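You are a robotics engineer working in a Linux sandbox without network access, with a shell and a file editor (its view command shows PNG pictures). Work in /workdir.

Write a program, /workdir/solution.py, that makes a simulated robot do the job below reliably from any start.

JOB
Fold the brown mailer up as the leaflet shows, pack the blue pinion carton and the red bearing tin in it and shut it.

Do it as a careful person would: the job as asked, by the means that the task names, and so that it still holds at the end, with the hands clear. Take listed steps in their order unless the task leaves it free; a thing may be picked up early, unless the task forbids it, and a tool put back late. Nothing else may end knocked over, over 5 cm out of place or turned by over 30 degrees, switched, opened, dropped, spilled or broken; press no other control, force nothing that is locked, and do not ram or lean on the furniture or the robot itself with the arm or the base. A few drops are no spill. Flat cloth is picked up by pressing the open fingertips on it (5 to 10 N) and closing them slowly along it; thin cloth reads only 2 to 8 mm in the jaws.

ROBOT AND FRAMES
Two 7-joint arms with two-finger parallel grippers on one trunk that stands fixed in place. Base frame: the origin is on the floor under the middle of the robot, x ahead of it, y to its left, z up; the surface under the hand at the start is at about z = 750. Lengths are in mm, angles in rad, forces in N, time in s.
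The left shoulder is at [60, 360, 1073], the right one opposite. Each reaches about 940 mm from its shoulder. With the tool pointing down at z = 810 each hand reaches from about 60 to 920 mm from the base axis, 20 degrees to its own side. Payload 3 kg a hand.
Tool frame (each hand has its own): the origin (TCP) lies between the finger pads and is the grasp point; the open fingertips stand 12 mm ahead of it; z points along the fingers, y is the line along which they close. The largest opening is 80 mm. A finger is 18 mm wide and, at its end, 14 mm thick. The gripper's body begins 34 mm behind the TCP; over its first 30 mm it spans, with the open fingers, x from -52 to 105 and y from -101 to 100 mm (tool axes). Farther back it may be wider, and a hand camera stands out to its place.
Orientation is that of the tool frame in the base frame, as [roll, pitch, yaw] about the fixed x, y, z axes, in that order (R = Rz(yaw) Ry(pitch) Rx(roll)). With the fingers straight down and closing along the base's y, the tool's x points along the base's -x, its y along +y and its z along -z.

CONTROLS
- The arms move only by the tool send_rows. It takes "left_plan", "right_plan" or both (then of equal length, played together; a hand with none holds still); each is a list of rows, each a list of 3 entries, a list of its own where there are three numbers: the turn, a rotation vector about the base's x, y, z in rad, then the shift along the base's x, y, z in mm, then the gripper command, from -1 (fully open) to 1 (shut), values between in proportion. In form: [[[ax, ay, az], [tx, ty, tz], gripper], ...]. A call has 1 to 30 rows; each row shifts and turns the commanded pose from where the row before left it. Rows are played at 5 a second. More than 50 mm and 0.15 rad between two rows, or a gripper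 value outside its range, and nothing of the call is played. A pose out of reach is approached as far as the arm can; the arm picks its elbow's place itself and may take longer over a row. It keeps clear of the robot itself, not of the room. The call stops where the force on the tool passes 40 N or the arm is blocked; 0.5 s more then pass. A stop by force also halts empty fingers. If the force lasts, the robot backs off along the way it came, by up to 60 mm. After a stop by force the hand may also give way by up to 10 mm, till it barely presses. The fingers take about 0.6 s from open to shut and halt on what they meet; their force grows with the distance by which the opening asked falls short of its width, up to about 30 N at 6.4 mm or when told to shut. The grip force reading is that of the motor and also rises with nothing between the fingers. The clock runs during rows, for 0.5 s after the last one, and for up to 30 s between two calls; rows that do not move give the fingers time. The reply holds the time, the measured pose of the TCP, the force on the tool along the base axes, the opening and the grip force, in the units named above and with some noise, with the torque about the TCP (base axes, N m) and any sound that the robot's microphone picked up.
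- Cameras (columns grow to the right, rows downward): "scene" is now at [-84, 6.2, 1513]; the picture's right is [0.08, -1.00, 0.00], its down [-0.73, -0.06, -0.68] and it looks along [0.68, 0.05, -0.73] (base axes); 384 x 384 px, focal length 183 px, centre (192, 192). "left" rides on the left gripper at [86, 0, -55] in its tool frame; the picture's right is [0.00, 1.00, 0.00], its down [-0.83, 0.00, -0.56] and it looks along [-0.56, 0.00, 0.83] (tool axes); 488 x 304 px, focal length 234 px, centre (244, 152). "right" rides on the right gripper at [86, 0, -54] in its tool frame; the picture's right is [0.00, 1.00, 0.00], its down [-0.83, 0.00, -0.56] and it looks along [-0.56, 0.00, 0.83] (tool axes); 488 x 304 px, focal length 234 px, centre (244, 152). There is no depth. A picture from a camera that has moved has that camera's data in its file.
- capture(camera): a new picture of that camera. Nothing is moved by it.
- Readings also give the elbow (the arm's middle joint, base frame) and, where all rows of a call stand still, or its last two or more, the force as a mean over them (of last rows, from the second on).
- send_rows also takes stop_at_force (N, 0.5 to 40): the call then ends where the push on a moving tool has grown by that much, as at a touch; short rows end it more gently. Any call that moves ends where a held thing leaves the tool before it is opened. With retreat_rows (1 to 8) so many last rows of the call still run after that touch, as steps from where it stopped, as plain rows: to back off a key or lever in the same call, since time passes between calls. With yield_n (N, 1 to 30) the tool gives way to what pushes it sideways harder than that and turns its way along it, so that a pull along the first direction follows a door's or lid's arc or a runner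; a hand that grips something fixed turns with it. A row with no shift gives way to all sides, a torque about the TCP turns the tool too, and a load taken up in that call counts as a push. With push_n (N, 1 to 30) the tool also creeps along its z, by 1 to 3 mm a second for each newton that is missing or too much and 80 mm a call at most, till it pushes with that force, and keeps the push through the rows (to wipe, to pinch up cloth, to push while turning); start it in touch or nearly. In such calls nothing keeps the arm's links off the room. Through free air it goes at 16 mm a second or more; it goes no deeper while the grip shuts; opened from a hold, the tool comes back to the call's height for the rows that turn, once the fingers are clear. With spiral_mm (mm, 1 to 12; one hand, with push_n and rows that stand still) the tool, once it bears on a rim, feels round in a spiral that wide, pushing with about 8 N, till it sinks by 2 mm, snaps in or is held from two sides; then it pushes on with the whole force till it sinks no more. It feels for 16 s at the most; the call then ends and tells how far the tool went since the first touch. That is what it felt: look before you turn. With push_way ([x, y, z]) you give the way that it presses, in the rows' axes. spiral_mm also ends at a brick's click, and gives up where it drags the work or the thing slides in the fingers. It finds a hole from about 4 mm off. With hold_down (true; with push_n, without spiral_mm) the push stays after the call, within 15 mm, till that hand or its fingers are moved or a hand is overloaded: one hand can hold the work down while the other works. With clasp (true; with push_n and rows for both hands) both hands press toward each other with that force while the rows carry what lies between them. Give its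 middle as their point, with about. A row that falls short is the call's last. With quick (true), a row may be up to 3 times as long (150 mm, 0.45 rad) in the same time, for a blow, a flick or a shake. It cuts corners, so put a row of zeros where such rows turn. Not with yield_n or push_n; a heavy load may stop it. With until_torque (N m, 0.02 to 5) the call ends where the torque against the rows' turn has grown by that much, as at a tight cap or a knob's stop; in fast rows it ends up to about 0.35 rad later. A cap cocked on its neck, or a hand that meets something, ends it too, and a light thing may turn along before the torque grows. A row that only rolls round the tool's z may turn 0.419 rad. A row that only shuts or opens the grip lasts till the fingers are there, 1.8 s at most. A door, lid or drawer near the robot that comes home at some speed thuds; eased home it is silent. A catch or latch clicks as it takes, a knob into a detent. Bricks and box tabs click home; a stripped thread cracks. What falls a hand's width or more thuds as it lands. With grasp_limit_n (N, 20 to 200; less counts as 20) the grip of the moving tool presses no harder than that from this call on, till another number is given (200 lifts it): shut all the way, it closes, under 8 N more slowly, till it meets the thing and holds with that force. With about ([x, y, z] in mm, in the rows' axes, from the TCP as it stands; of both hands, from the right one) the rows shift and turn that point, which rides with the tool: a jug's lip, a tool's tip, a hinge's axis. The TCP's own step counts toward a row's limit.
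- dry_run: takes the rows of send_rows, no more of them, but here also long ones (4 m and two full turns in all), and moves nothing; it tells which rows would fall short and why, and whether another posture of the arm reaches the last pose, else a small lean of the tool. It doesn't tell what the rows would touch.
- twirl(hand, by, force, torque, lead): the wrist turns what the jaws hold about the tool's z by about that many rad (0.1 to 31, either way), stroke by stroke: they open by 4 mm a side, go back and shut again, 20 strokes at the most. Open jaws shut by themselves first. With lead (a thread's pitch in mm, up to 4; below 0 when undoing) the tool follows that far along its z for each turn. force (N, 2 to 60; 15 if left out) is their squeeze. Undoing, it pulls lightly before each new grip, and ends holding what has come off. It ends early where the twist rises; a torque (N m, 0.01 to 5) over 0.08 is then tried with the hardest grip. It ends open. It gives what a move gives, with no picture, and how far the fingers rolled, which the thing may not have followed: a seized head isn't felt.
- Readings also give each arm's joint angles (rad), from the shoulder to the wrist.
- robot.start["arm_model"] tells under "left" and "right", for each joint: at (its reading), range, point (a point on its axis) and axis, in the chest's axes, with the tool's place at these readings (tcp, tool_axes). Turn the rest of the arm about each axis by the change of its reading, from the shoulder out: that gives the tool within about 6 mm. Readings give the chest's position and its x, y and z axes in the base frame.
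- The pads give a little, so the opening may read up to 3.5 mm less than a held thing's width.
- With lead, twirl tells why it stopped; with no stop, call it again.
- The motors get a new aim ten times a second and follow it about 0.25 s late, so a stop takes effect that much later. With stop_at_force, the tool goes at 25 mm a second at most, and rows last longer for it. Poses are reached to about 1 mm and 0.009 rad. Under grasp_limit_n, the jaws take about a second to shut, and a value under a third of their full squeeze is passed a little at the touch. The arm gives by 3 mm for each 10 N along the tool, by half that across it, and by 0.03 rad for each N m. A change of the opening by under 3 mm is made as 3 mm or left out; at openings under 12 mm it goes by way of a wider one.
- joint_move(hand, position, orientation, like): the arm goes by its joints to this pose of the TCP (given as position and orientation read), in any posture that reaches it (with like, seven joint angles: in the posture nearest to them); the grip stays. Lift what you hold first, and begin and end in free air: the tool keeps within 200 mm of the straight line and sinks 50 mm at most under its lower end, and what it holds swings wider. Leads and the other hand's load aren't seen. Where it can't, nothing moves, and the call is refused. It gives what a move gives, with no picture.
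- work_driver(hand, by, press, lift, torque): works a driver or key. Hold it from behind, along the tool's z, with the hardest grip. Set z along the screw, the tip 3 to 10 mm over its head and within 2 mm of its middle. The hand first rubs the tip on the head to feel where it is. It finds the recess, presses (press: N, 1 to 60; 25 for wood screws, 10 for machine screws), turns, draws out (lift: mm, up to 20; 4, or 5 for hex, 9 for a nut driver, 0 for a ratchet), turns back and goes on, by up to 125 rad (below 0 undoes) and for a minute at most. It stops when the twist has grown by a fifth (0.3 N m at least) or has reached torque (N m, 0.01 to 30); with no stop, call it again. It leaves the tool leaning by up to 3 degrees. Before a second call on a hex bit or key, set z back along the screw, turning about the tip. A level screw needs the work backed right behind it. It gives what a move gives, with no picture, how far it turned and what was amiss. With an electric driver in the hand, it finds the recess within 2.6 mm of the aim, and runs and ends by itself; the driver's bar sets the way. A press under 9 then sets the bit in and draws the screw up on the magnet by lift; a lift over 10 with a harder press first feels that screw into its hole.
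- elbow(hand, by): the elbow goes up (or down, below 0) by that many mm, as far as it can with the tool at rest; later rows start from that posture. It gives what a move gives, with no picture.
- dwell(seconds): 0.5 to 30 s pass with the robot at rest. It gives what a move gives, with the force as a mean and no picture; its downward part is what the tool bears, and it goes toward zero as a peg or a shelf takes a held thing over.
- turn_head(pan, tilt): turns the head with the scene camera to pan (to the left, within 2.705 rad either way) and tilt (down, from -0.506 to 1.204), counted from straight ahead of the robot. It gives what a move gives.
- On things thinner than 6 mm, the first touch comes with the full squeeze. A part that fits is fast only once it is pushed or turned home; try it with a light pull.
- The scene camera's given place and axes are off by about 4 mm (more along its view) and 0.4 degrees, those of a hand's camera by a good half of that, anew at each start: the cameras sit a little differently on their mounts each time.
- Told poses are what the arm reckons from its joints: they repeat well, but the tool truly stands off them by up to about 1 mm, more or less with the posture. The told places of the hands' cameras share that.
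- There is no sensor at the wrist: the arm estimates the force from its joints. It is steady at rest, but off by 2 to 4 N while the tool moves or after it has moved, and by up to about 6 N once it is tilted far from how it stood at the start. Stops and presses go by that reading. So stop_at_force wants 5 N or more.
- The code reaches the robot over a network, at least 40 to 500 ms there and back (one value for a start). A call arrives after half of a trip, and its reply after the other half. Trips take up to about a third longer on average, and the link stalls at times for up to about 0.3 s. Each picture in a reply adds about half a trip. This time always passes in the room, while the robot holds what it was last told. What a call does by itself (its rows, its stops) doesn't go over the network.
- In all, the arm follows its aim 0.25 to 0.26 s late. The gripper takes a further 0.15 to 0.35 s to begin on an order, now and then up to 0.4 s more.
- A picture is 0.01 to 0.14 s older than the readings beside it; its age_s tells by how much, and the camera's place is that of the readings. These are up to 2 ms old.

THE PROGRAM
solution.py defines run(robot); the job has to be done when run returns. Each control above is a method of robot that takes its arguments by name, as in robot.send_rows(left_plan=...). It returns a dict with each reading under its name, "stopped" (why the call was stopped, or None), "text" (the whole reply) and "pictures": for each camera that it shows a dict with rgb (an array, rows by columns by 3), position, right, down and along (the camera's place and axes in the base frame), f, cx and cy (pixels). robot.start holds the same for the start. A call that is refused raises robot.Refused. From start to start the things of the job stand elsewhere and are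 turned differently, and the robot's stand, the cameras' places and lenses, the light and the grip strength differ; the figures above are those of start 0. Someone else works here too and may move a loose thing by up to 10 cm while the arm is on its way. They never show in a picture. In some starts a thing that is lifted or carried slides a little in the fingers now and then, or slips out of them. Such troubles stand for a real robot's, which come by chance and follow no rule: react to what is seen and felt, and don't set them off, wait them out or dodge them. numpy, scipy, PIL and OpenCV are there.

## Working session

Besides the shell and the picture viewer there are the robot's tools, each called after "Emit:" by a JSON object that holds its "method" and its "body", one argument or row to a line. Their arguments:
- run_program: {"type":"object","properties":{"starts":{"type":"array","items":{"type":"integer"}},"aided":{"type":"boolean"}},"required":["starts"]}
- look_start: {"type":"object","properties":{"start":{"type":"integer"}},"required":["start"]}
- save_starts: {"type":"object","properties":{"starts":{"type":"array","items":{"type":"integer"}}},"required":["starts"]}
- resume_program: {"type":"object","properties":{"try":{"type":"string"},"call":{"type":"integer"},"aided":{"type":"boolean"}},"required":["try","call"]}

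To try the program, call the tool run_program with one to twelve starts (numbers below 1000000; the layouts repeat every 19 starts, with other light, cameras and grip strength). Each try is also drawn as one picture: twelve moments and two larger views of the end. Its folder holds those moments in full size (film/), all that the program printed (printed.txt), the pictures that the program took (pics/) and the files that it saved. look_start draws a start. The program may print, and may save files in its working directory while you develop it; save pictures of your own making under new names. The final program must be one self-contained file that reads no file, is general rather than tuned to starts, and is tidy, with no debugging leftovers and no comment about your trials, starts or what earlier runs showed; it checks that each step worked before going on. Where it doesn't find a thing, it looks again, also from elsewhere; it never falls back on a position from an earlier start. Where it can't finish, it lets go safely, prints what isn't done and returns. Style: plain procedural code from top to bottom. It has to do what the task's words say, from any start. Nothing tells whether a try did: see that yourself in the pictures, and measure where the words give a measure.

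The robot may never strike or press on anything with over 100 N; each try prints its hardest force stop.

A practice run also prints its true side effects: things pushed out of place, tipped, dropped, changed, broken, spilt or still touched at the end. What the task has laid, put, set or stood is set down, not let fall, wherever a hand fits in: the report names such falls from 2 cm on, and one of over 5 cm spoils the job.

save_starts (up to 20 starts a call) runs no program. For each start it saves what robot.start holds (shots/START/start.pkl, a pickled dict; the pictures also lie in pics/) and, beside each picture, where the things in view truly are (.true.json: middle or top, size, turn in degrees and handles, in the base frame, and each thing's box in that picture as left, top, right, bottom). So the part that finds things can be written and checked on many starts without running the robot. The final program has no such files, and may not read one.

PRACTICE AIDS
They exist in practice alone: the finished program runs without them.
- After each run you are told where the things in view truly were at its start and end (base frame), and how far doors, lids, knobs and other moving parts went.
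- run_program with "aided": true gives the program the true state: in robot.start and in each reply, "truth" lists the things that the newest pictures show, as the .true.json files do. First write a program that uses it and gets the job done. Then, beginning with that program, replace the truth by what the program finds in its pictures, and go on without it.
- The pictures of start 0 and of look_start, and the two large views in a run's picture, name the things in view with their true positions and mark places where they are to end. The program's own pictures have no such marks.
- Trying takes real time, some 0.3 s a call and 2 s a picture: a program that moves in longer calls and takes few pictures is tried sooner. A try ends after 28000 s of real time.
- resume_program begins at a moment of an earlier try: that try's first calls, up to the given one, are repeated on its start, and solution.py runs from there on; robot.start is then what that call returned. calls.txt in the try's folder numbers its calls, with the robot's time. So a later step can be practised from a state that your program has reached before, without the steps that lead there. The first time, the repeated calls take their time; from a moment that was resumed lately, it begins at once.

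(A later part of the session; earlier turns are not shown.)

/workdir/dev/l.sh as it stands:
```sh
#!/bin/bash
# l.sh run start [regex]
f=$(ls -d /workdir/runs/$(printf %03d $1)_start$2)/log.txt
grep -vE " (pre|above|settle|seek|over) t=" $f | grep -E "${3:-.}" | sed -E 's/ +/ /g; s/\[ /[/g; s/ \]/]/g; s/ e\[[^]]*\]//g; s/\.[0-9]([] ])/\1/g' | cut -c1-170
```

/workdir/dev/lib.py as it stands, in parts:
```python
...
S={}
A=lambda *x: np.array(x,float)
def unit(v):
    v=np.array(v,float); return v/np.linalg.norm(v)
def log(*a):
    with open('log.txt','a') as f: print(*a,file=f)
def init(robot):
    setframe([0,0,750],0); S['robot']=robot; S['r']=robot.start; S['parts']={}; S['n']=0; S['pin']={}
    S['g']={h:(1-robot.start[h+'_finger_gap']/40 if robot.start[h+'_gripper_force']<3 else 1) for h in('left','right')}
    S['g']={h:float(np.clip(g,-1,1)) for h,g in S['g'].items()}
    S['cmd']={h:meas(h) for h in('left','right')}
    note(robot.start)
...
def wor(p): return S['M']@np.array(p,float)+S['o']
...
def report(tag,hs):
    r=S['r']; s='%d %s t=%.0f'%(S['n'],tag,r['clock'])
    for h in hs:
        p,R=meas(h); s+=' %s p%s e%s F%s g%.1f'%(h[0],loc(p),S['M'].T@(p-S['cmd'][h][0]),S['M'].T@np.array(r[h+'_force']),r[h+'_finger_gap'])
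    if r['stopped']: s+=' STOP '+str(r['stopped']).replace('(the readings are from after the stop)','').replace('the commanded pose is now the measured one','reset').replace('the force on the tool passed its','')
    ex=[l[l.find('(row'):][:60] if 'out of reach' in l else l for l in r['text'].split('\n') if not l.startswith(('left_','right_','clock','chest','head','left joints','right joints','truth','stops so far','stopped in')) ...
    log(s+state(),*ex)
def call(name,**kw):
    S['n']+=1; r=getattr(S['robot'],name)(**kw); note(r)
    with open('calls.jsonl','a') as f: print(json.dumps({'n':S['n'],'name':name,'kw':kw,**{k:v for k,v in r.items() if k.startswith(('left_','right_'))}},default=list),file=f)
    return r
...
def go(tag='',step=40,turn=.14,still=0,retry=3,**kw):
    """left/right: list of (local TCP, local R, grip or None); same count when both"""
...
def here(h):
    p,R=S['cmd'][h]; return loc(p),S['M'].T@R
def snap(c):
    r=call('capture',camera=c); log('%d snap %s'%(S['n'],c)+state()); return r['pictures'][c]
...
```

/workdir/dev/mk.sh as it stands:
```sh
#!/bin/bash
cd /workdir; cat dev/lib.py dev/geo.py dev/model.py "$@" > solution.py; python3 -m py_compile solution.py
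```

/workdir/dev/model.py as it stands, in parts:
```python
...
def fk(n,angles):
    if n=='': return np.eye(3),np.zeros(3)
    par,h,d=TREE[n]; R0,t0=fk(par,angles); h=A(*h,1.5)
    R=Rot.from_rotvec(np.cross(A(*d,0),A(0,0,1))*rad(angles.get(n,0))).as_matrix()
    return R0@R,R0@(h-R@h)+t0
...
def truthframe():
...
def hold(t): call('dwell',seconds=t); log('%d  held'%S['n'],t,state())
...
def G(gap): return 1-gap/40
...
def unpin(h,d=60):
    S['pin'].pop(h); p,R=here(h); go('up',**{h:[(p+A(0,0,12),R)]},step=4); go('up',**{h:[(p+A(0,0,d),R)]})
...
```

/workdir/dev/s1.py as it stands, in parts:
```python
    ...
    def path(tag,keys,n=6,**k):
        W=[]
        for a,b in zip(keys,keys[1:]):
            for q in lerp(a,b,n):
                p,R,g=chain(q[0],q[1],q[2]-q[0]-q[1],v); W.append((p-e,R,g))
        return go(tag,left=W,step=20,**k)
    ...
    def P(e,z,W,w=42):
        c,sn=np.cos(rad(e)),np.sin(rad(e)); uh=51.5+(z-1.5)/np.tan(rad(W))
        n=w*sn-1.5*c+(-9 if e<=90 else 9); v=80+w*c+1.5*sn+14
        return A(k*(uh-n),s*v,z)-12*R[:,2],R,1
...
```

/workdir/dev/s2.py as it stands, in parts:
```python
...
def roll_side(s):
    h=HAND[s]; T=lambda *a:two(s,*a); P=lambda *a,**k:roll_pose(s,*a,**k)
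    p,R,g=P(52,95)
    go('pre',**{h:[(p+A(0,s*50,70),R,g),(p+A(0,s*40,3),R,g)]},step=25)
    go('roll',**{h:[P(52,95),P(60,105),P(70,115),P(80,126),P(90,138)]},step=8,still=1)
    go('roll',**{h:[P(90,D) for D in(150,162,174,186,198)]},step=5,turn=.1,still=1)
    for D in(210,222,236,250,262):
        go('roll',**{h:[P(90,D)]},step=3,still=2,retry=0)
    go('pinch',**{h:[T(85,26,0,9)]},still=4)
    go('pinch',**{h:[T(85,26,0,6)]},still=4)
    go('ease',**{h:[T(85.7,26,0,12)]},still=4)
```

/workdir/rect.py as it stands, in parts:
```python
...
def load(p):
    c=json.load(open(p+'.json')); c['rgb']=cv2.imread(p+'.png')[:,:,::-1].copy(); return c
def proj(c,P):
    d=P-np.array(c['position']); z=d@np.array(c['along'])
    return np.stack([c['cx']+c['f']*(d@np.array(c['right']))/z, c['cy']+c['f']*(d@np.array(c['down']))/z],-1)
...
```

Emit:
{"method": "resume_program", "body": {
  "try": "027_start5",
  "call": 89,
  "aided": true
}}

```text
start 5: the program ran to its end; ended at 372 s after 63 calls; force stops 6, the hardest at 52 N; side effects: none; picture: runs/030_start5/film.png
truly, at the start (base frame, mm): brown mailer middle [434.0, -8.0, 751.0], turned -94.0 degrees; blue pinion carton middle [538.0, 269.0, 759.0], turned 21.0 degrees; brown mailer inside top [438.0, -8.0, 753.0], turned -94.0 degrees; red bearing tin middle [535.0, -203.0, 758.0], turned -56.0 degrees; brown mailer left inner wall middle [447.0, 172.0, 751.0], turned to -0.0 degrees (shut 90.0, open 0.0); brown mailer left wall top middle [444.0, 140.0, 751.0], turned to -0.0 degrees (shut 90.0, open 0.0); brown mailer left back ear middle [521.0, 89.0, 751.0], turned to 0.0 degrees (shut 90.0, open 0.0); brown mailer left outer wall middle [442.0, 106.0, 751.0], turned to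 -0.0 degrees (shut 90.0, open 0.0); brown mailer left lid wing middle [603.0, 75.0, 751.0], turned to 0.0 degrees (shut 90.0, open 0.0); brown mailer right lid wing middle [589.0, -113.0, 751.0], turned to 0.0 degrees (shut 90.0, open 0.0); parts scale middle [665.0, -500.0, 759.0], turned -90.0 degrees; yellow club t-shirt middle [511.0, 462.0, 802.0], its own corners (two of the hem, then the upper outer ends) [[631.0, 483.0, 805.0], [628.0, 418.0, 800.0], [541.0, 391.0, 801.0], [545.0, 534.0, 803.0]], the middle of its top edge [636.0, 462.0, 799.0], 27% lying open; brown mailer right back ear middle [507.0, -116.0, 751.0], turned to 0.0 degrees (shut 90.0, open 0.0); brown mailer right inner wall middle [421.0, -188.0, 751.0], turned to -0.0 degrees (shut 90.0, open 0.0); brown mailer left front ear middle [361.0, 100.0, 751.0], turned to -0.0 degrees (shut 90.0, open 0.0); folded yellow club t-shirt middle [531.0, 469.0, 781.0], turned -89.0 degrees
truly, at the end (base frame, mm): brown mailer middle [434.0, -69.0, 751.0], turned -93.0 degrees; blue pinion carton middle [538.0, 269.0, 759.0], turned 21.0 degrees; brown mailer inside top [438.0, -69.0, 753.0], turned -93.0 degrees; red bearing tin middle [535.0, -203.0, 758.0], turned -56.0 degrees; brown mailer left inner wall middle [440.0, 69.0, 804.0], turned to 21.0 degrees (shut 90.0, open 0.0); brown mailer left wall top middle [440.0, 74.0, 771.0], turned to 63.3 degrees (shut 90.0, open 0.0); brown mailer left front ear middle [400.0, 16.0, 785.0], turned to 81.0 degrees (shut 90.0, open 0.0); brown mailer left back ear middle [480.0, 15.0, 787.0], turned to 75.6 degrees (shut 90.0, open 0.0); brown mailer left outer wall middle [439.0, 44.0, 760.0], turned to 15.5 degrees (shut 90.0, open 0.0); brown mailer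 front wall middle [374.0, -66.0, 781.0], turned to 74.7 degrees (shut 90.0, open 0.0); brown mailer right front ear middle [393.0, -147.0, 785.0], turned to 89.2 degrees (shut 90.0, open 0.0); brown mailer right back ear middle [472.0, -151.0, 787.0], turned to 87.6 degrees (shut 90.0, open 0.0); brown mailer back wall middle [497.0, -72.0, 780.0], turned to 67.8 degrees (shut 90.0, open 0.0); brown mailer left lid wing middle [560.0, 20.0, 825.0], turned to -1.2 degrees (shut 90.0, open 0.0); brown mailer lid middle [555.0, -74.0, 825.0], turned to -47.3 degrees (shut 90.0, open 0.0); brown mailer right lid wing middle [551.0, -169.0, 825.0], turned to -1.3 degrees (shut 90.0, open 0.0)
truly, parts that move: brown mailer left inner wall turns from 90 (shut) to 0 (open) degrees: -0 at the start, -4.1 to 146.3 on the way, 21 at the end; brown mailer left wall top turns from 90 (shut) to 0 (open) degrees: -0 at the start, -0.1 to 113.3 on the way, 63.3 at the end; brown mailer left back ear turns from 90 (shut) to 0 (open) degrees: 0 at the start, 0 to 157.6 on the way, 75.6 at the end; brown mailer left outer wall turns from 90 (shut) to 0 (open) degrees: -0 at the start, -0 to 90.5 on the way, 15.5 at the end; brown mailer left lid wing turns from 90 (shut) to 0 (open) degrees: 0 at the start, -1.3 to 0.1 on the way, -1.2 at the end; brown mailer right lid wing turns from 90 (shut) to 0 (open) degrees: 0 at the start, -1.5 to 0 on the way, -1.3 at the end; brown mailer right back ear turns from 90 (shut) to 0 (open) degrees: 0 at the start, 0 to 152.9 on the way, 87.6 at the end; brown mailer right inner wall turns from 90 (shut) to 0 (open) degrees: -0 at the start, -0 to -0 on the way, -0 at the end
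```

```bash
cd /workdir; dev/l.sh 30 5 | grep -vE " (ready|touch|down|hold|held|bite|let|snap|ears) " | sed -E 's/tuck=2. //; s/lw=-. //;s/rw=-. //; s/Lid=-.. //; s/rT=1 //; s/lfe.*rbe=.. //' | cut -c1-190; ls runs/030_start5/pics | grep png
```

```text
frame 434 -6 -3 n=12 res 0.7
frame 433 -6 -3 n=13 res 0.7
 table at 0.30
9 lift t=253 l p[-28 185 59] F[-1 3. 0] g12 F=87 B=61 lT=12 lI=53 | 0 -2 1 y-1 t0
11 fold t=259 l p[-28 131 46] F[-0 1 1] g11 F=86 B=61 lO=16 lT=37 lI=102 | 0 -2 1 y0 t0
12 flat t=261 l p[-28 112 20] F[-2 1. 1] g11 F=86 B=61 lT=33 lI=145 | 0 -2 1 y0 t0
14 back t=268 l p[-28 195 150] F[-0 -0 -0] g11 F=86 B=61 lO=5 lT=17 lI=84 | 0 -1 1 y0 t0
16 shut t=276 l p[-1 151 49] F[-0 0 -0] g2 F=86 B=61 lO=5 lT=12 lI=72 | 0 -1 1 y0 t0
17 outer t=280 l p[-0 68 112] F[-0 3 -3] g2 F=86 B=61 lO=90 lT=11 lI=4 rO=2 | 0 0 4 y0 t1
19 back t=287 l p[-0 109 104] F[-2 -0 -3] g2 F=87 B=61 lO=59 lT=12 lI=27 rO=2 | 0 0 3 y0 t1
20 open t=289 l p[-0 109 104] F[-1 0 -1] g59 F=86 B=61 lO=50 lT=12 lI=27 rO=1 | -0 1 2 y0 t0
21 off t=291 l p[-0 101 153] F[-0 -0. -1] g59 F=86 B=61 lO=50 lT=12 lI=27 rO=1 | -0 1 2 y0 t0
24 up t=297 r p[-54 -84 140] F[-0 0 1] g39 F=75 lO=50 lT=12 lI=27 rO=1 | -1 -1 1 y0 t0
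frame 433 -6 -2 n=12 res 0.6
27 land t=302 r p[15 -83 76] F[-0 -1 1] g72 F=75 B=61 lO=50 lT=12 lI=27 rO=1 | -0 -0 2 y-0 t0
28 back t=304 r p[0 -83 77.] F[-0 -0 2] g72 F=75 B=76 lO=50 lT=12 lI=27 rO=1 | 1 -0 2 y-0 t0
29 level t=306 r p[-0 -83 74] F[0 -0 6.] g72 F=75 B=75 lO=50 lT=12 lI=27 rO=1 | 1 -0 1 y-0 t0
37 roll t=320 l p[0 180. 157] F[-1 0 0] g54 STOP stopped in row 2 (left hand): the arm was blocked (forearm on something outside); reset F=86 B=86 rfe=87 rbe=87 lO=49 lT=
38 roll t=323 l p[-1 154. 139] F[-1 -0 0] g54 STOP stopped in row 8 (left hand): the arm was blocked; reset F=83 B=70 lO=49 lT=12 lI=27 rO=1 r
39 roll t=330 l p[-1 88 81] F[0 2 4] g42 F=82 B=70 lO=53 lT=25 lI=72 | 1 1 1 y-0 t0 hardest press of base, trunk or arm so far: 57 N
40 roll t=334 l p[-0 68 70] F[-6. 10 31] g43 F=82 B=70 lO=56 lT=113 lI=-4 | 1 -2 1 y-0 t0 hardest press of base, trunk or arm so
41 roll t=335 l p[0 68 72] F[-0 1 7] g38 STOP stopped in row 3 (left hand): limit at 44 N ; reset F=82 B=69 lO=54 lT=102 lI=7 | 1 
42 repin t=337 r p[-0 -82 73] F[-1 -0 9] g42 F=83 B=69 lO=53 lT=99 lI=11 | 1 -4 1 y-0 t0 hardest press of base, trunk or arm so fa
43 roll t=339 l p[1 68 72] F[-0 1 3] g45 STOP stopped in row 6 (left hand): limit at 46 N ; reset F=78 B=68 lO=47 lT=91 lI=21 | 1 
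44 repin t=340 r p[-0 -83 73] F[2 -0 9.] g43 F=77 B=68 lO=52 lT=92 lI=19 | 1 -4 1 y-0 t0 hardest press of base, trunk or arm so fa
45 roll t=342 l p[2 69 75] F[-3 1 8] g24 STOP stopped in row 6 (left hand): limit at 48 N ; reset F=76 B=68 lO=45 lT=96 lI=18 | 2 
46 repin t=344 r p[-0 -83. 73] F[1 -0 11] g43 F=76 B=69 lO=46 lT=88 lI=26 | 2 -6 1 y-0 t0 hardest press of base, trunk or arm so f
47 roll t=346 l p[3 71 73] F[1. 0 0.] g32 STOP stopped in row 6 (left hand): limit at 48 N ; reset F=76 B=69 lO=37 lT=89 lI=27 | 3
48 repin t=347 r p[-0 -82 73] F[0 -2 11] g43 F=76 B=70 lO=41 lT=87 lI=30 | 3 -8 1 y-0 t0 hardest press of base, trunk or arm so fa
49 pinch t=349 l p[3 72 74] F[0 0 -0] g28 STOP stopped in row 2 (left hand): limit at 40 N ; reset F=75 B=69 lO=39 lT=88 lI=28 | 3
50 repin t=350 r p[-0 -82 72] F[-0 -2 12] g43 F=76 B=70 lO=40 lT=87 lI=30 | 3 -8 1 y-0 t0 hardest press of base, trunk or arm so f
51 pinch t=352 l p[4 76 71] F[1. 1 -1] g11 STOP stopped in row 4 (left hand): limit at 52 N ; reset F=75 B=69 lO=11 lT=89 lI=25 | 
52 repin t=353 r p[-1 -83 71] F[-0 -0 1] g43 F=75 B=69 lO=26 lT=75 lI=25 | 5 -34 1 y-0 t0 hardest press of base, trunk or arm so f
53 pinch t=356 l p[-0 79. 39] F[-0 0 -0] g8 F=75 B=68 lO=4 lT=68 lI=29 | 3 -62 1 y-0 t0 hardest press of base, trunk or arm so f
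54 pinch t=358 l p[-0 80 39.] F[-0 0 -1.] g7 F=75 B=68 lO=4 lT=68 lI=28 | 3 -62 1 y-0 t0 hardest press of base, trunk or arm so 
55 ease t=360 l p[-0 79. 39.] F[-0 0 -1] g11 F=75 B=68 lO=4 lT=69 lI=28 | 3 -62 1 y-0 t0 hardest press of base, trunk or arm so 
58 open t=365 l p[-0 78 38] F[-0 0 -1.] g39 F=75 B=68 lO=3 lT=69 lI=29 | 3 -62 1 y-0 t0 hardest press of base, trunk or arm so f
59 up t=367 l p[-0 78 108] F[-0 1 -0] g39 F=75 B=68 lO=16 lT=63 lI=21 | 3 -62 1 y-0 t0 hardest press of base, trunk or arm so fa
61 up t=370 r p[-1 -83 83] F[-0 -0. 0] g43 F=75 B=68 lO=16 lT=63 lI=21 | 3 -62 1 y-0 t0 hardest press of base, trunk or ar
62 up t=371 r p[-1 -83 131] F[-0 -1 0] g43 F=75 B=68 lO=16 lT=63 lI=21 | 3 -62 1 y-0 t0 hardest press of base, trunk or ar
125_left.png
152_right.png
163_right.png
186_left.png
190_left.png
194_right.png
```

```bash
cd /workdir; python3 - <<'E'
import json
for run,rng in(('030',range(19,41)),('027',range(60,79))):
    for l in open('runs/%s_start5/calls.jsonl'%run):
        d=json.loads(l)
        if d['n'] in rng and 'left_plan' in d['kw']: print(run,d['n'],[round(x) for x in d['left_position']],[round(x) for x in d['left_elbow']],[round(x,2) for x in d['left_joint angles']])
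E
grep -E "^3[67] " runs/030_start5/log.txt | cut -c1-330; cat dev/arm.py
```

```text
030 19 [440, 103, 855] [118, 210, 1357] [-1.5, -0.33, 2.18, 2.47, 0.23, 0.59, 0.43]
030 20 [440, 103, 855] [118, 210, 1357] [-1.51, -0.33, 2.18, 2.47, 0.23, 0.59, 0.43]
030 21 [439, 95, 904] [115, 259, 1379] [-1.37, -0.16, 2.03, 2.45, 0.01, 0.71, 0.59]
030 22 [443, 162, 920] [141, 396, 1387] [-1.49, 0.22, 1.93, 2.6, -0.34, 0.65, 0.67]
030 36 [442, 173, 911] [160, 491, 1355] [-1.44, 0.5, 1.67, 2.72, -0.24, 0.41, 0.39]
030 37 [442, 173, 908] [163, 490, 1354] [-1.42, 0.5, 1.66, 2.72, -0.23, 0.4, 0.36]
030 38 [439, 147, 889] [193, 484, 1344] [-1.22, 0.52, 1.49, 2.72, -0.08, 0.28, 0.24]
030 39 [436, 82, 831] [226, 334, 1353] [-0.17, 0.32, 0.71, 2.54, -0.32, 0.32, 0.76]
030 40 [436, 62, 821] [233, 305, 1344] [0.07, 0.36, 0.55, 2.43, -0.47, 0.46, 0.97]
027 60 [439, 105, 854] [93, 179, 1343] [-1.33, -0.44, 2.03, 2.46, 0.44, 0.64, 0.29]
027 61 [440, 97, 902] [77, 209, 1362] [-1.13, -0.36, 1.8, 2.44, 0.31, 0.75, 0.38]
027 62 [444, 164, 919] [75, 266, 1385] [-0.75, -0.25, 1.27, 2.6, 0.4, 0.66, 0.13]
027 76 [442, 185, 830] [230, 409, 1348] [-0.6, 0.36, 0.73, 2.57, 1.3, 0.76, -1.14]
027 77 [438, 76, 829] [262, 383, 1328] [-0.42, 0.48, 0.83, 2.48, 1.54, 0.59, -1.18]
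027 78 [437, 64, 815] [209, 271, 1349] [0.42, 0.31, 0.26, 2.51, 0.49, 0.23, 0.14]
36 pre t=318 l p[ -0.  179.6 161.2] e[-0.  -7.6 79.7] F[-1.5 -1.2  1.1] g54.9 STOP stopped in row 5 (left hand): the arm was blocked (forearm on something outside); reset F=88 B=89 rfe=89 rbe=88 lO=49 lT=12 lI=27 rO=1 Lid=-47 lw=-1 rw=-1 | 1 1 1 y-0 t0 the left forearm leant on something, up to 60 N hardest press of base, trunk 
37 roll t=320 l p[  0.1 180.  157.6] e[  0.1 100.6  77.9] F[-1.7  0.7  0.3] g54.9 STOP stopped in row 2 (left hand): the arm was blocked (forearm on something outside); reset F=86 B=86 rfe=87 rbe=87 lO=49 lT=12 lI=27 rO=1 Lid=-47 lw=-1 rw=-1 | 0 2 1 y-0 t0 the left forearm leant on something, up to 53 N hardest press of base, tr
import numpy as np
from scipy.spatial.transform import Rotation as Rot
def rv(a,t):
    K=np.array([[0,-a[2],a[1]],[a[2],0,-a[0]],[-a[1],a[0],0]]); return np.eye(3)+np.sin(t)*K+(1-np.cos(t))*K@K
class Arm:
    def __init__(s,start,h):
        m=start['arm_model'][h]; s.c=np.array(start['chest position']); s.q0=np.array(m['at']); s.q=np.array(start[h+'_joint angles'])
        s.P=np.array(m['point'])+s.c; s.A=np.array(m['axis']); s.A/=np.linalg.norm(s.A,axis=1)[:,None]; s.t=np.array(m['tcp'])+s.c; s.R=np.array(m['tool_axes']).T; s.rng=np.array(m['range'])
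    def fk(s,q):
        R=np.eye(3);t=np.zeros(3);P=[];A=[]
        for i in range(7):
            P.append(R@s.P[i]+t);A.append(R@s.A[i]); r=rv(s.A[i],q[i]-s.q0[i]); t=R@(s.P[i]-r@s.P[i])+t; R=R@r
        return R@s.t+t,R@s.R,np.array(P),np.array(A)
    def ik(s,p,R,n=8):
        q=s.q.copy()
        for _ in range(n):
            t,Q,P,A=s.fk(q); e=np.r_[(p-t)/300,Rot.from_matrix(R@Q.T).as_rotvec()]
            J=np.vstack([np.cross(A,t-P).T/300,A.T])
            free=np.ones(7,bool)
            for k in range(2):
                d=np.zeros(7); Jf=J[:,free]; d[free]=Jf.T@np.linalg.solve(Jf@Jf.T+1e-4*np.eye(6),e)
                free&=~(((q+d<s.rng[:,0])|(q+d>s.rng[:,1])))
            q=np.clip(q+np.clip(d,-.3,.3),s.rng[:,0],s.rng[:,1])
            if np.abs(e).max()<2e-4: break
        s.q=q; return np.abs(e).max()
    def spheres(s,b=(70,45,55,48,55)):
        t,R,P,A=s.fk(s.q); w=P[4]; back=A[4]; side=A[5]
        if (P[3]-w)@back<0: back=-back
        S=[(*(w+side*b[0]+back*k),b[1]) for k in(0,60,120)]+[(*(w+side*30+back*190),b[4]),(*(w+back*260),60),(*P[3],65),(*w,b[2])]
        S+=[(*(t-R[:,2]*k),b[3]) for k in(135,175,215)]
        H=[(*(t-R[:,2]*70+R[:,1]*k),b[3]-3) for k in(-58,0,58)]
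        return np.array(S),np.array(H)
def gap(a,b,par=(70,45,55,48,55)):
    (Sa,Ha),(Sb,Hb)=a.spheres(par),b.spheres(par)
    f=lambda X,Y:(np.linalg.norm(X[:,None,:3]-Y[None,:,:3],axis=2)-X[:,None,3]-Y[None,:,3]).min()
    return min(f(Sa,np.vstack([Sb,Hb])),f(Ha,Sb))
if __name__=='__main__':
    import pickle,json,copy
    st=pickle.load(open('/workdir/shots/5/start.pkl','rb')); V=np.diag([-1.,1,-1]); o=np.array([500,-50,950.]); D=[]
    for ry,ly,dz,az,k,b,why in json.load(open('/workdir/runs/017_start5/probe.json')):
        if 'other' not in why or k<5: continue
        R,L=Arm(st,'right'),Arm(st,'left'); R.ik(o,Rot.from_euler('z',ry,degrees=True).as_matrix()@V,40)
        L.ik(o+[b*np.cos(np.radians(az)),b*np.sin(np.radians(az)),dz],Rot.from_euler('z',ly,degrees=True).as_matrix()@V,40); D.append((L,R,az,dz))
    from scipy.optimize import least_squares
    r=least_squares(lambda p:[gap(a,b,p) for a,b,*_ in D],[70,45,55,48,55],loss='soft_l1',f_scale=5,max_nfev=15)
    print(r.x.round(),r.fun.round().reshape(-1,6)[:12],r.fun.std())
```

View /workdir/start0/pics/000_scene.png

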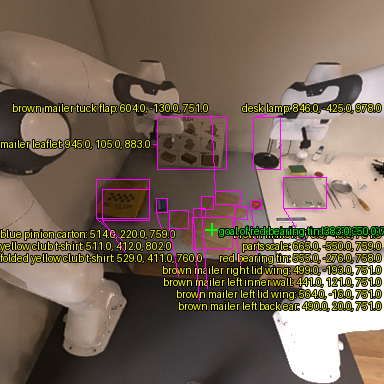

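```bash
cd /workdir; python3 - <<'E'
import json,pickle,sys,numpy as np
sys.path.insert(0,'dev'); from arm import *
np.set_printoptions(precision=0,suppress=True)
st=pickle.load(open('shots/5/start.pkl','rb'))
for run,ns in(('030',(36,37,38)),('027',(76,77))):
  for l in open('runs/%s_start5/calls.jsonl'%run):
    d=json.loads(l)
    if d['n'] in ns:
        a=Arm(st,'left'); a.q=np.array(d['left_joint angles']); t,R,P,A=a.fk(a.q); print(run,d['n'],t,(R[:,2]*100),'P',P[[1,3,4,5,6]].ravel(),'A6',A[5]*100)
print(a.rng.round(2).tolist())
E
grep -iE "forearm|leant" runs/030_start5/printed.txt runs/030_start5/*.txt | cut -c1-50 | head -3; ls runs/030_start5 runs/030_start5/film
```

```text
030 36 [443. 174. 911.] [ -2. -39. -92.] P [  60.  360. 1073.  160.  491. 1355.  368.  290. 1089.  368.  290. 1089.
  445.  213. 1003.] A6 [ 43.  83. -36.]
030 37 [441. 173. 908.] [ -2. -40. -92.] P [  60.  360. 1073.  163.  490. 1354.  366.  290. 1084.  366.  290. 1084.
  443.  213.  999.] A6 [ 42.  83. -37.]
030 38 [439. 148. 889.] [ -3. -48. -88.] P [  60.  360. 1073.  193.  484. 1344.  361.  271. 1060.  361.  271. 1060.
  442.  196.  977.] A6 [ 30.  83. -47.]
027 76 [442. 184. 830.] [ -5. -82. -57.] P [  60.  360. 1073.  230.  409. 1347.  413.  310. 1014.  413.  310. 1014.
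  447.  266.  887.] A6 [-90.  29. -34.]
027 77 [438.  77. 829.] [ -4. -83. -55.] P [  60.  360. 1073.  262.  383. 1328.  412.  206. 1012.  412.  206. 1012.
  442.  160.  884.] A6 [-91.  26. -31.]
[[-2.86, 2.86], [-1.73, 1.73], [-2.86, 2.86], [0.1, 3.04], [-2.86, 2.86], [-0.58, 3.12], [-3.65, 2.08]]
runs/030_start5/log.txt:36 pre t=318 l p[ -0.  179
runs/030_start5/log.txt:37 roll t=320 l p[  0.1 18
runs/030_start5/log.txt:38 roll t=323 l p[ -1.3 15
runs/030_start5:
calls.jsonl
calls.txt
film
film.png
log.txt
pics
printed.txt
solution.py

runs/030_start5/film:
00_140s.png
01_157s.png
02_166s.png
03_185s.png
04_210s.png
05_222s.png
06_248s.png
07_261s.png
08_291s.png
09_330s.png
10_349s.png
11_372s.png
```

View /workdir/shots/5/pics/000_scene.png

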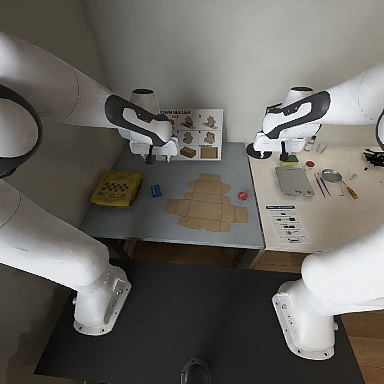

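```bash
cd /workdir; cat rect.py; python3 - <<'E'
import json,pickle,numpy as np,glob
for n in range(19):
    T={}
    for f in glob.glob('shots/%d/pics/*.true.json'%n):
        for t in json.load(open(f))['things']: T[t['name']]=t
    g=lambda k:(T[k].get('centre',[0,0])[:2] if k in T else None)
    st=pickle.load(open('shots/%d/start.pkl'%n,'rb'))
    m=T['brown mailer']
    print(n,'mail',m['centre'][:2],m['yaw']+90,'shirt',g('folded yellow club t-shirt'),T.get('folded yellow club t-shirt',{}).get('yaw'),'leaf',g('mailer leaflet'),T.get('mailer leaflet',{}).get('yaw'),'lamp',g('desk lamp'),'scale',g('parts scale'),'cart',g('blue pinion carton'),T['blue pinion carton']['yaw'],'tin',g('red bearing tin'),'elb',round(st['left_elbow'][1]))
E
```

```text
import cv2,json,numpy as np,sys
def load(p):
    c=json.load(open(p+'.json')); c['rgb']=cv2.imread(p+'.png')[:,:,::-1].copy(); return c
def proj(c,P):
    d=P-np.array(c['position']); z=d@np.array(c['along'])
    return np.stack([c['cx']+c['f']*(d@np.array(c['right']))/z, c['cy']+c['f']*(d@np.array(c['down']))/z],-1)
def rect(c,o,yaw,ur,vr,s,z=753):
    U=np.array([np.cos(yaw),np.sin(yaw),0]);V=np.array([-np.sin(yaw),np.cos(yaw),0])
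    u=np.arange(ur[1],ur[0],-1/s);v=np.arange(vr[1],vr[0],-1/s)
    P=np.array([o[0],o[1],z])+u[:,None,None]*U+v[None,:,None]*V
    q=proj(c,P).astype(np.float32)-0.5
    return cv2.remap(c['rgb'],q[...,0],q[...,1],cv2.INTER_CUBIC)
if __name__=='__main__':
    out=[]
    for n,ur,vr in [('018',(-120,130),(-20,230)),('020',(30,280),(-125,125))]:
        c=load('runs/002_start0/pics/'+n+'_left')
        s=4
        im=rect(c,(379,-49),np.radians(-20),ur,vr,s)[:,:,::-1].copy()
        for u in range(ur[0]//20*20,ur[1],20):
            y=int((ur[1]-u)*s); cv2.line(im,(0,y),(2000,y),(255,0,0),1); cv2.putText(im,str(u),(0,y),0,.5,(0,0,255))
        for v in range(vr[0]//20*20,vr[1],20):
            x=int((vr[1]-v)*s); cv2.line(im,(x,0),(x,2000),(255,0,0),1); cv2.putText(im,str(v),(x,12),0,.5,(0,0,255))
        out.append(im)
    cv2.imwrite('m.png',np.hstack(out))
0 mail [379.0, -49.0] -20.0 shirt [529.0, 411.0] -91.0 leaf [945.0, 105.0] -91.0 lamp [846.0, -425.0] scale [665.0, -550.0] cart [514.0, 220.0] 17.0 tin [555.0, -276.0] elb 331
1 mail [529.0, 60.0] -6.0 shirt [629.0, 461.0] -91.0 leaf None None lamp None scale None cart [690.0, 264.0] 13.0 tin [605.0, -180.0] elb 356
2 mail [555.0, 49.0] 4.0 shirt [629.0, 411.0] -91.0 leaf None None lamp None scale None cart [656.0, 228.0] -6.0 tin [680.0, -260.0] elb 355
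3 mail [437.0, 77.0] -5.0 shirt [529.0, 411.0] -91.0 leaf None None lamp [846.0, -425.0] scale None cart [540.0, 242.0] 0.0 tin [576.0, -269.0] elb 354
4 mail [456.0, 66.0] 9.0 shirt [529.0, 411.0] -91.0 leaf None None lamp None scale None cart [540.0, 242.0] 0.0 tin [564.0, -249.0] elb 350
5 mail [434.0, -8.0] -4.0 shirt [531.0, 469.0] -89.0 leaf None None lamp None scale [665.0, -500.0] cart [538.0, 269.0] 21.0 tin [535.0, -203.0] elb 341
6 mail [526.0, -29.0] -18.0 shirt [679.0, 411.0] -91.0 leaf None None lamp None scale None cart [649.0, 218.0] -16.0 tin [718.0, -246.0] elb 348
7 mail [375.0, 25.0] 17.0 shirt [529.0, 411.0] -91.0 leaf None None lamp None scale None cart [540.0, 234.0] -2.0 tin [524.0, -238.0] elb 352
8 mail [544.0, 1.0] 20.0 shirt None None leaf None None lamp None scale None cart [703.0, 262.0] 29.0 tin [700.0, -222.0] elb 350
9 mail [551.0, 0.0] -30.0 shirt [629.0, 411.0] -91.0 leaf None None lamp None scale None cart [690.0, 213.0] -29.0 tin [662.0, -241.0] elb 343
10 mail [470.0, 17.0] -37.0 shirt [579.0, 461.0] -91.0 leaf None None lamp None scale None cart [629.0, 260.0] -10.0 tin [590.0, -218.0] elb 348
11 mail [567.0, -16.0] 14.0 shirt None None leaf None None lamp None scale None cart [675.0, 227.0] -23.0 tin [709.0, -241.0] elb 352
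12 mail [439.0, -45.0] 11.0 shirt [531.0, 419.0] -89.0 leaf [870.0, 95.0] -91.0 lamp None scale None cart [525.0, 243.0] -1.0 tin [568.0, -238.0] elb 334
13 mail [474.0, -69.0] 7.0 shirt None None leaf None None lamp None scale None cart [568.0, 216.0] -15.0 tin [614.0, -249.0] elb 348
14 mail [470.0, 34.0] -24.0 shirt [629.0, 411.0] -91.0 leaf None None lamp None scale None cart [681.0, 210.0] 5.0 tin [623.0, -252.0] elb 350
15 mail [512.0, 77.0] -18.0 shirt [629.0, 511.0] -91.0 leaf None None lamp None scale None cart [643.0, 332.0] 18.0 tin [667.0, -140.0] elb 366
16 mail [558.0, -18.0] -12.0 shirt [629.0, 411.0] -91.0 leaf None None lamp None scale None cart [628.0, 243.0] 1.0 tin [671.0, -253.0] elb 347
17 mail [412.0, -20.0] -14.0 shirt [529.0, 411.0] -91.0 leaf None None lamp [846.0, -425.0] scale [665.0, -550.0] cart [569.0, 203.0] 21.0 tin [556.0, -254.0] elb 343
18 mail [423.0, 59.0] 11.0 shirt None None leaf None None lamp None scale None cart [590.0, 242.0] 0.0 tin [617.0, -259.0] elb 348
```

```bash
cd /workdir; python3 - <<'E'
import cv2,numpy as np
from rect import *
out=[]
for n in(5,2):
    c=load('shots/%d/pics/000_scene'%n); im=cv2.resize(np.clip((c['rgb'][:,:,::-1]/255.)**.6*255,0,255).astype(np.uint8),None,fx=3,fy=3,interpolation=cv2.INTER_CUBIC)
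    for y in(500,550,600,650):
        for x in range(250,1001,50):
            q=proj(c,np.array([x,y,750.]))*3; cv2.circle(im,tuple(int(v) for v in q),1,(0,0,255) if y%100==0 else (255,0,0),-1)
    for x in(250,300,350,400):
        for y in range(-100,400,50):
            q=proj(c,np.array([x,y,750.]))*3; cv2.circle(im,tuple(int(v) for v in q),1,(0,0,255) if x%100==0 else (255,0,0),-1)
    out.append(im[250:900,60:700])
cv2.imwrite('/tmp/z.png',np.hstack(out))
E
```

```text
(no output)
```

View /tmp/z.png

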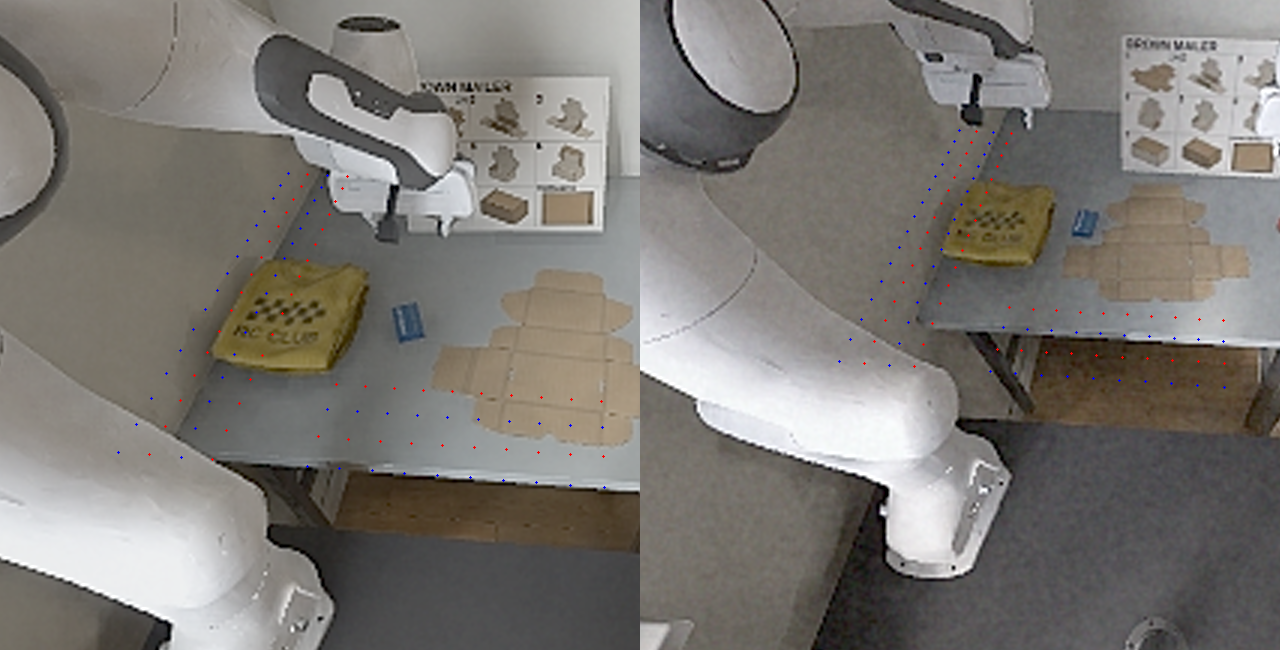

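```bash
cd /workdir; cat > /tmp/ns.py <<'E'
import json,pickle,sys,numpy as np
sys.path.insert(0,'dev'); from arm import *
np.set_printoptions(precision=2,suppress=True,linewidth=200)
st=pickle.load(open('shots/5/start.pkl','rb'))
for run in('022','030'):
  prev=None
  for l in open('runs/%s_start5/calls.jsonl'%run):
    d=json.loads(l)
    if 'left_joint angles' not in d: continue
    if prev and d['name']=='send_rows':
      for h in('left','right'):
        if h+'_plan' not in d['kw']: continue
        a=Arm(st,h); a.q=np.array(prev[h+'_joint angles']); q0=a.q.copy(); p,R,P0,_=a.fk(a.q)
        for r,t,g in d['kw'][h+'_plan']:
            p=p+t; R=Rot.from_rotvec(r).as_matrix()@R; a.ik(p,R)
        P=a.fk(a.q)[2]; e=np.array(d[h+'_elbow']); q=np.array(d[h+'_joint angles'])
        if abs(e[1]-P0[3][1])>45 or abs(e[1]-P[3][1])>30: print(run,d['n'],h[0],len(d['kw'][h+'_plan']),'y0 %.0f pred %.0f real %.0f'%(P0[3][1],P[3][1],e[1]),'q',q)
    prev=d
E
python3 /tmp/ns.py
```

```text
022 13 r 10 y0 -365 pred -316 real -311 q [-0.07  0.4   0.85  2.56 -1.36  0.48  2.06]
022 15 r 11 y0 -300 pred -191 real -164 q [ 1.55  0.47 -0.71  2.59 -0.27 -0.01  1.26]
022 17 r 13 y0 -163 pred -243 real -246 q [ 2.38  0.22 -1.44  2.74 -0.43  0.21  1.46]
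022 20 l 12 y0 367 pred 281 real 278 q [ 0.13  0.87  0.59  1.42 -0.5   1.04 -0.82]
022 22 r 6 y0 -227 pred -139 real -142 q [ 1.49  0.54 -0.56  2.46  0.82  0.23  0.27]
022 46 l 10 y0 314 pred 428 real 431 q [-0.45  0.95  0.82  1.62  0.13  1.3  -1.16]
022 55 r 3 y0 -141 pred -212 real -211 q [ 1.95  0.31 -1.1   2.55  0.45  0.41  0.53]
022 56 l 11 y0 432 pred 268 real 272 q [-0.64 -0.29  1.05  2.65  0.69  0.69 -1.76]
022 57 r 4 y0 -210 pred -277 real -267 q [ 2.58  0.28 -2.    2.72  0.48  0.59  0.22]
022 59 l 11 y0 274 pred 330 real 325 q [-0.15  0.48  0.89  2.48  1.9   0.12 -2.91]
022 62 r 9 y0 -266 pred -347 real -340 q [ 2.86 -0.31 -2.27  2.85  0.31 -0.07  0.29]
022 66 r 11 y0 -366 pred -451 real -470 q [ 2.07 -0.52 -1.74  2.7  -0.83  0.37  1.12]
022 71 r 12 y0 -412 pred -457 real -472 q [ 2.28 -0.69 -1.82  2.45 -1.03  0.8   1.3 ]
022 74 l 12 y0 301 pred 186 real 181 q [-0.79 -0.63  1.35  2.71  0.9   0.83 -0.24]
022 77 r 16 y0 -472 pred -536 real -541 q [ 2.29 -1.11 -2.1   2.54 -2.04  0.31  0.35]
022 84 l 11 y0 132 pred 214 real 212 q [-1.13 -0.35  1.78  2.59  1.12  0.62 -0.35]
022 85 l 12 y0 212 pred 102 real 101 q [-1.66 -0.84  2.16  2.15  1.07  0.78 -0.28]
022 89 l 12 y0 89 pred 138 real 139 q [-1.3  -0.62  1.92  2.39  0.93  0.75 -0.14]
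022 90 l 12 y0 139 pred 275 real 279 q [-1.06 -0.16  1.53  2.76  0.41  0.41 -1.53]
022 92 l 4 y0 279 pred 197 real 188 q [-1.91 -0.46  2.51  2.62  1.09  0.3  -2.05]
022 97 l 11 y0 185 pred 244 real 238 q [-1.84 -0.26  2.42  2.66  1.05  0.37 -2.02]
022 98 l 8 y0 238 pred 189 real 191 q [-1.9  -0.44  2.5   2.63  1.07  0.3  -2.03]
022 103 l 11 y0 182 pred 241 real 241 q [-1.82 -0.25  2.4   2.67  1.05  0.37 -2.03]
022 104 l 8 y0 241 pred 190 real 186 q [-1.87 -0.46  2.47  2.62  1.11  0.32 -2.06]
022 107 l 12 y0 202 pred 394 real 395 q [-1.91  0.21  2.27  2.78  0.02  0.44 -1.27]
022 109 l 15 y0 395 pred 237 real 243 q [-1.93 -0.32  2.25  2.58  1.47  0.83 -1.  ]
022 111 l 14 y0 208 pred 127 real 127 q [-1.48 -0.62  2.27  2.35  0.96  0.57 -0.04]
030 3 l 4 y0 283 pred 196 real 194 q [-1.93 -0.44  2.53  2.63  1.06  0.28 -2.02]
030 9 l 11 y0 185 pred 242 real 238 q [-1.85 -0.26  2.43  2.66  1.04  0.37 -2.02]
030 10 l 8 y0 238 pred 190 real 190 q [-1.9  -0.45  2.49  2.63  1.06  0.3  -2.02]
030 12 l 6 y0 204 pred 149 real 140 q [-1.57 -0.57  2.36  2.49  1.18  0.46 -1.87]
030 14 l 13 y0 140 pred 396 real 393 q [-1.91  0.21  2.28  2.78  0.01  0.45 -1.26]
030 15 l 15 y0 393 pred 224 real 213 q [-1.95 -0.36  2.57  2.55  0.71  0.34 -0.08]
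030 21 l 4 y0 210 pred 257 real 259 q [-1.37 -0.16  2.03  2.45  0.01  0.71  0.59]
030 22 l 2 y0 259 pred 405 real 396 q [-1.49  0.22  1.93  2.6  -0.34  0.65  0.67]
030 36 l 10 y0 395 pred 629 real 491 q [-1.44  0.5   1.67  2.72 -0.24  0.41  0.39]
030 37 l 24 y0 491 pred 559 real 490 q [-1.42  0.5   1.66  2.72 -0.23  0.4   0.36]
030 38 l 30 y0 490 pred 429 real 484 q [-1.22  0.52  1.49  2.72 -0.08  0.28  0.24]
030 39 l 30 y0 484 pred 334 real 334 q [-0.17  0.32  0.71  2.54 -0.32  0.32  0.76]
```

```bash
cd /workdir; cat >> dev/model.py <<'E'
def arm_fk(h,q):
    st=S['robot'].start if 'arm_model' in S['robot'].start else S['start0']
    m=st['arm_model'][h]; R=np.eye(3); t=np.array(st['chest position'],float); P=[]; X=[]
    for p,a,d in zip(np.array(m['point']),m['axis'],q-np.array(m['at'])):
        a=unit(a); r=Rot.from_rotvec(a*d).as_matrix(); P.append(R@p+t); X.append(R@a); t=t+R@(p-r@p); R=R@r
    return R@m['tcp']+t,R@np.array(m['tool_axes']).T,np.array(P),np.array(X)
def posture(h,p,R,q3=0):
    m=S['robot'].start['arm_model'][h]; lo,hi=np.array(m['range']).T; best=None
    for q7 in np.linspace(lo[6]+.8,hi[6]-.8,3):
        q=A(np.arctan2(p[1]-(360 if h=='left' else -360),p[0]-60),.3,q3,2.1,0,.8,q7)
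        for _ in range(40):
            t,Q,P,X=arm_fk(h,q); e=np.r_[(p-t)/300,Rot.from_matrix(R@Q.T).as_rotvec()]
            J=np.vstack([np.cross(X,t-P).T/300,X.T])*A(1,1,.05,1,1,1,1)
            q=np.clip(q+np.clip(J.T@np.linalg.solve(J@J.T+1e-4*np.eye(6),e)*A(1,1,.05,1,1,1,1),-.3,.3),lo+.05,hi-.05)
            if np.abs(e).max()<5e-4: break
        c=np.abs(e).max()*100+abs(q[4])+abs(q[2]-q3)
        if best is None or c<best[0]: best=c,q
    return best[1]
def travel(h,p,R,q3=0):
    p,R=wor(p),S['M']@R; q=posture(h,p,R,q3)
    call('joint_move',hand=h,position=[float(x) for x in p],orientation=[float(x) for x in Rot.from_matrix(R).as_euler('xyz')],like=[float(x) for x in q])
    S['cmd'][h]=(p,R); report('travel',[h]); log('    q',*np.round(q,2),'got',*np.round(S['r'][h+'_joint angles'],2),'elbow',np.array(S['r'][h+'_elbow']))
E
python3 - <<'E'
s=open('dev/s2.py').read()
s=s.replace("    go('pre',**{h:[(p+A(0,s*50,70),R,g),(p+A(0,s*40,3),R,g)]},step=25)","    travel(h,p+A(0,s*40,90),R)\n    go('pre',**{h:[(p+A(0,s*40,3),R,g)]},step=25)")
open('dev/s2.py','w').write(s)
E
cat > dev/e15.py <<'E'

def run(robot):
    init(robot); log(list(robot.start)); truthframe(); S['pin']['right']=(S['cmd']['right'][0]-A(0,0,5),S['cmd']['right'][1])
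    roll_side(1); snap('left'); hold(1)
    p,R=here('left'); go('open',left=[(p,R,G(40))],still=3); go('up',left=[(p+A(0,0,70),R)],still=3); snap('left')
    unpin('right'); snap('right')
E
dev/mk.sh dev/s1.py dev/s2.py dev/e15.py; grep -E "^3[3-5] " runs/030_start5/log.txt | cut -c1-60;  sed -n '122,125p' runs/030_start5/calls.txt
```

```text
33 ears t=312 r p[ -0.7 -83.8  70.9] e[-0.1 -0.7 -2.2] F[-0.
34 ears t=314 r p[ -0.6 -83.6  70.4] e[-0.  -0.6 -0.2] F[-0.
35 snap right F=88 B=89 rfe=90 rbe=89 lO=50 lT=12 lI=27 rO=1
122 312.4 s send_rows
123 314.2 s send_rows
124 314.7 s capture
125 317.5 s send_rows
```

Emit:
{"method": "resume_program", "body": {
  "try": "030_start5",
  "call": 124,
  "aided": true
}}

```text
start 5: the program ran to its end; ended at 361 s after 22 calls; force stops 1, the hardest at 40 N; side effects: none; picture: runs/031_start5/film.png
truly, at the start (base frame, mm): brown mailer middle [434.0, -8.0, 751.0], turned -94.0 degrees; blue pinion carton middle [538.0, 269.0, 759.0], turned 21.0 degrees; brown mailer inside top [438.0, -8.0, 753.0], turned -94.0 degrees; red bearing tin middle [535.0, -203.0, 758.0], turned -56.0 degrees; brown mailer left inner wall middle [447.0, 172.0, 751.0], turned to -0.0 degrees (shut 90.0, open 0.0); brown mailer left wall top middle [444.0, 140.0, 751.0], turned to -0.0 degrees (shut 90.0, open 0.0); brown mailer left back ear middle [521.0, 89.0, 751.0], turned to 0.0 degrees (shut 90.0, open 0.0); brown mailer left outer wall middle [442.0, 106.0, 751.0], turned to -0.0 degrees (shut 90.0, open 0.0); brown mailer left lid wing middle [603.0, 75.0, 751.0], turned to 0.0 degrees (shut 90.0, open 0.0); brown mailer right lid wing middle [589.0, -113.0, 751.0], turned to 0.0 degrees (shut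 90.0, open 0.0); parts scale middle [665.0, -500.0, 759.0], turned -90.0 degrees; yellow club t-shirt middle [511.0, 462.0, 802.0], its own corners (two of the hem, then the upper outer ends) [[631.0, 483.0, 805.0], [628.0, 418.0, 800.0], [541.0, 391.0, 801.0], [545.0, 534.0, 803.0]], the middle of its top edge [636.0, 462.0, 799.0], 27% lying open; brown mailer right back ear middle [507.0, -116.0, 751.0], turned to 0.0 degrees (shut 90.0, open 0.0); brown mailer right inner wall middle [421.0, -188.0, 751.0], turned to -0.0 degrees (shut 90.0, open 0.0); brown mailer left front ear middle [361.0, 100.0, 751.0], turned to -0.0 degrees (shut 90.0, open 0.0); folded yellow club t-shirt middle [531.0, 469.0, 781.0], turned -89.0 degrees
truly, at the end (base frame, mm): brown mailer middle [433.0, -5.0, 751.0], turned -93.0 degrees; blue pinion carton middle [538.0, 269.0, 759.0], turned 21.0 degrees; brown mailer inside top [437.0, -6.0, 753.0], turned -93.0 degrees; red bearing tin middle [535.0, -203.0, 758.0], turned -56.0 degrees; brown mailer left inner wall middle [438.0, 91.0, 822.0], turned to 67.3 degrees (shut 90.0, open 0.0); brown mailer left wall top middle [439.0, 116.0, 803.0], turned to 29.6 degrees (shut 90.0, open 0.0); brown mailer left front ear middle [400.0, 77.0, 785.0], turned to 88.6 degrees (shut 90.0, open 0.0); brown mailer left back ear middle [477.0, 73.0, 787.0], turned to 88.8 degrees (shut 90.0, open 0.0); brown mailer left outer wall middle [438.0, 97.0, 776.0], turned to 51.7 degrees (shut 90.0, open 0.0); brown mailer right front ear middle [392.0, -84.0, 785.0], turned to 89.5 degrees (shut 90.0, open 0.0); brown mailer right back ear middle [470.0, -88.0, 787.0], turned to 87.8 degrees (shut 90.0, open 0.0); brown mailer left lid wing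 middle [556.0, 83.0, 828.0], turned to -1.2 degrees (shut 90.0, open 0.0); brown mailer front wall middle [374.0, -3.0, 781.0], turned to 74.8 degrees (shut 90.0, open 0.0); brown mailer right outer wall middle [428.0, -119.0, 752.0], turned to 0.6 degrees (shut 90.0, open 0.0); brown mailer back wall middle [495.0, -8.0, 780.0], turned to 70.0 degrees (shut 90.0, open 0.0); brown mailer right lid wing middle [548.0, -105.0, 828.0], turned to -1.3 degrees (shut 90.0, open 0.0)
truly, parts that move: brown mailer left inner wall turns from 90 (shut) to 0 (open) degrees: -0 at the start, -0 to 146.3 on the way, 67.3 at the end; brown mailer left wall top turns from 90 (shut) to 0 (open) degrees: -0 at the start, -0.1 to 57.7 on the way, 29.6 at the end; brown mailer left back ear turns from 90 (shut) to 0 (open) degrees: 0 at the start, 0 to 90.3 on the way, 88.8 at the end; brown mailer left outer wall turns from 90 (shut) to 0 (open) degrees: -0 at the start, -0 to 90.5 on the way, 51.7 at the end; brown mailer left lid wing turns from 90 (shut) to 0 (open) degrees: 0 at the start, -1.3 to 0 on the way, -1.2 at the end; brown mailer right lid wing turns from 90 (shut) to 0 (open) degrees: 0 at the start, -1.3 to 0 on the way, -1.3 at the end; brown mailer right back ear turns from 90 (shut) to 0 (open) degrees: 0 at the start, 0 to 93.6 on the way, 87.8 at the end; brown mailer right inner wall turns from 90 (shut) to 0 (open) degrees: -0 at the start, -0 to -0 on the way, -0 at the end
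```

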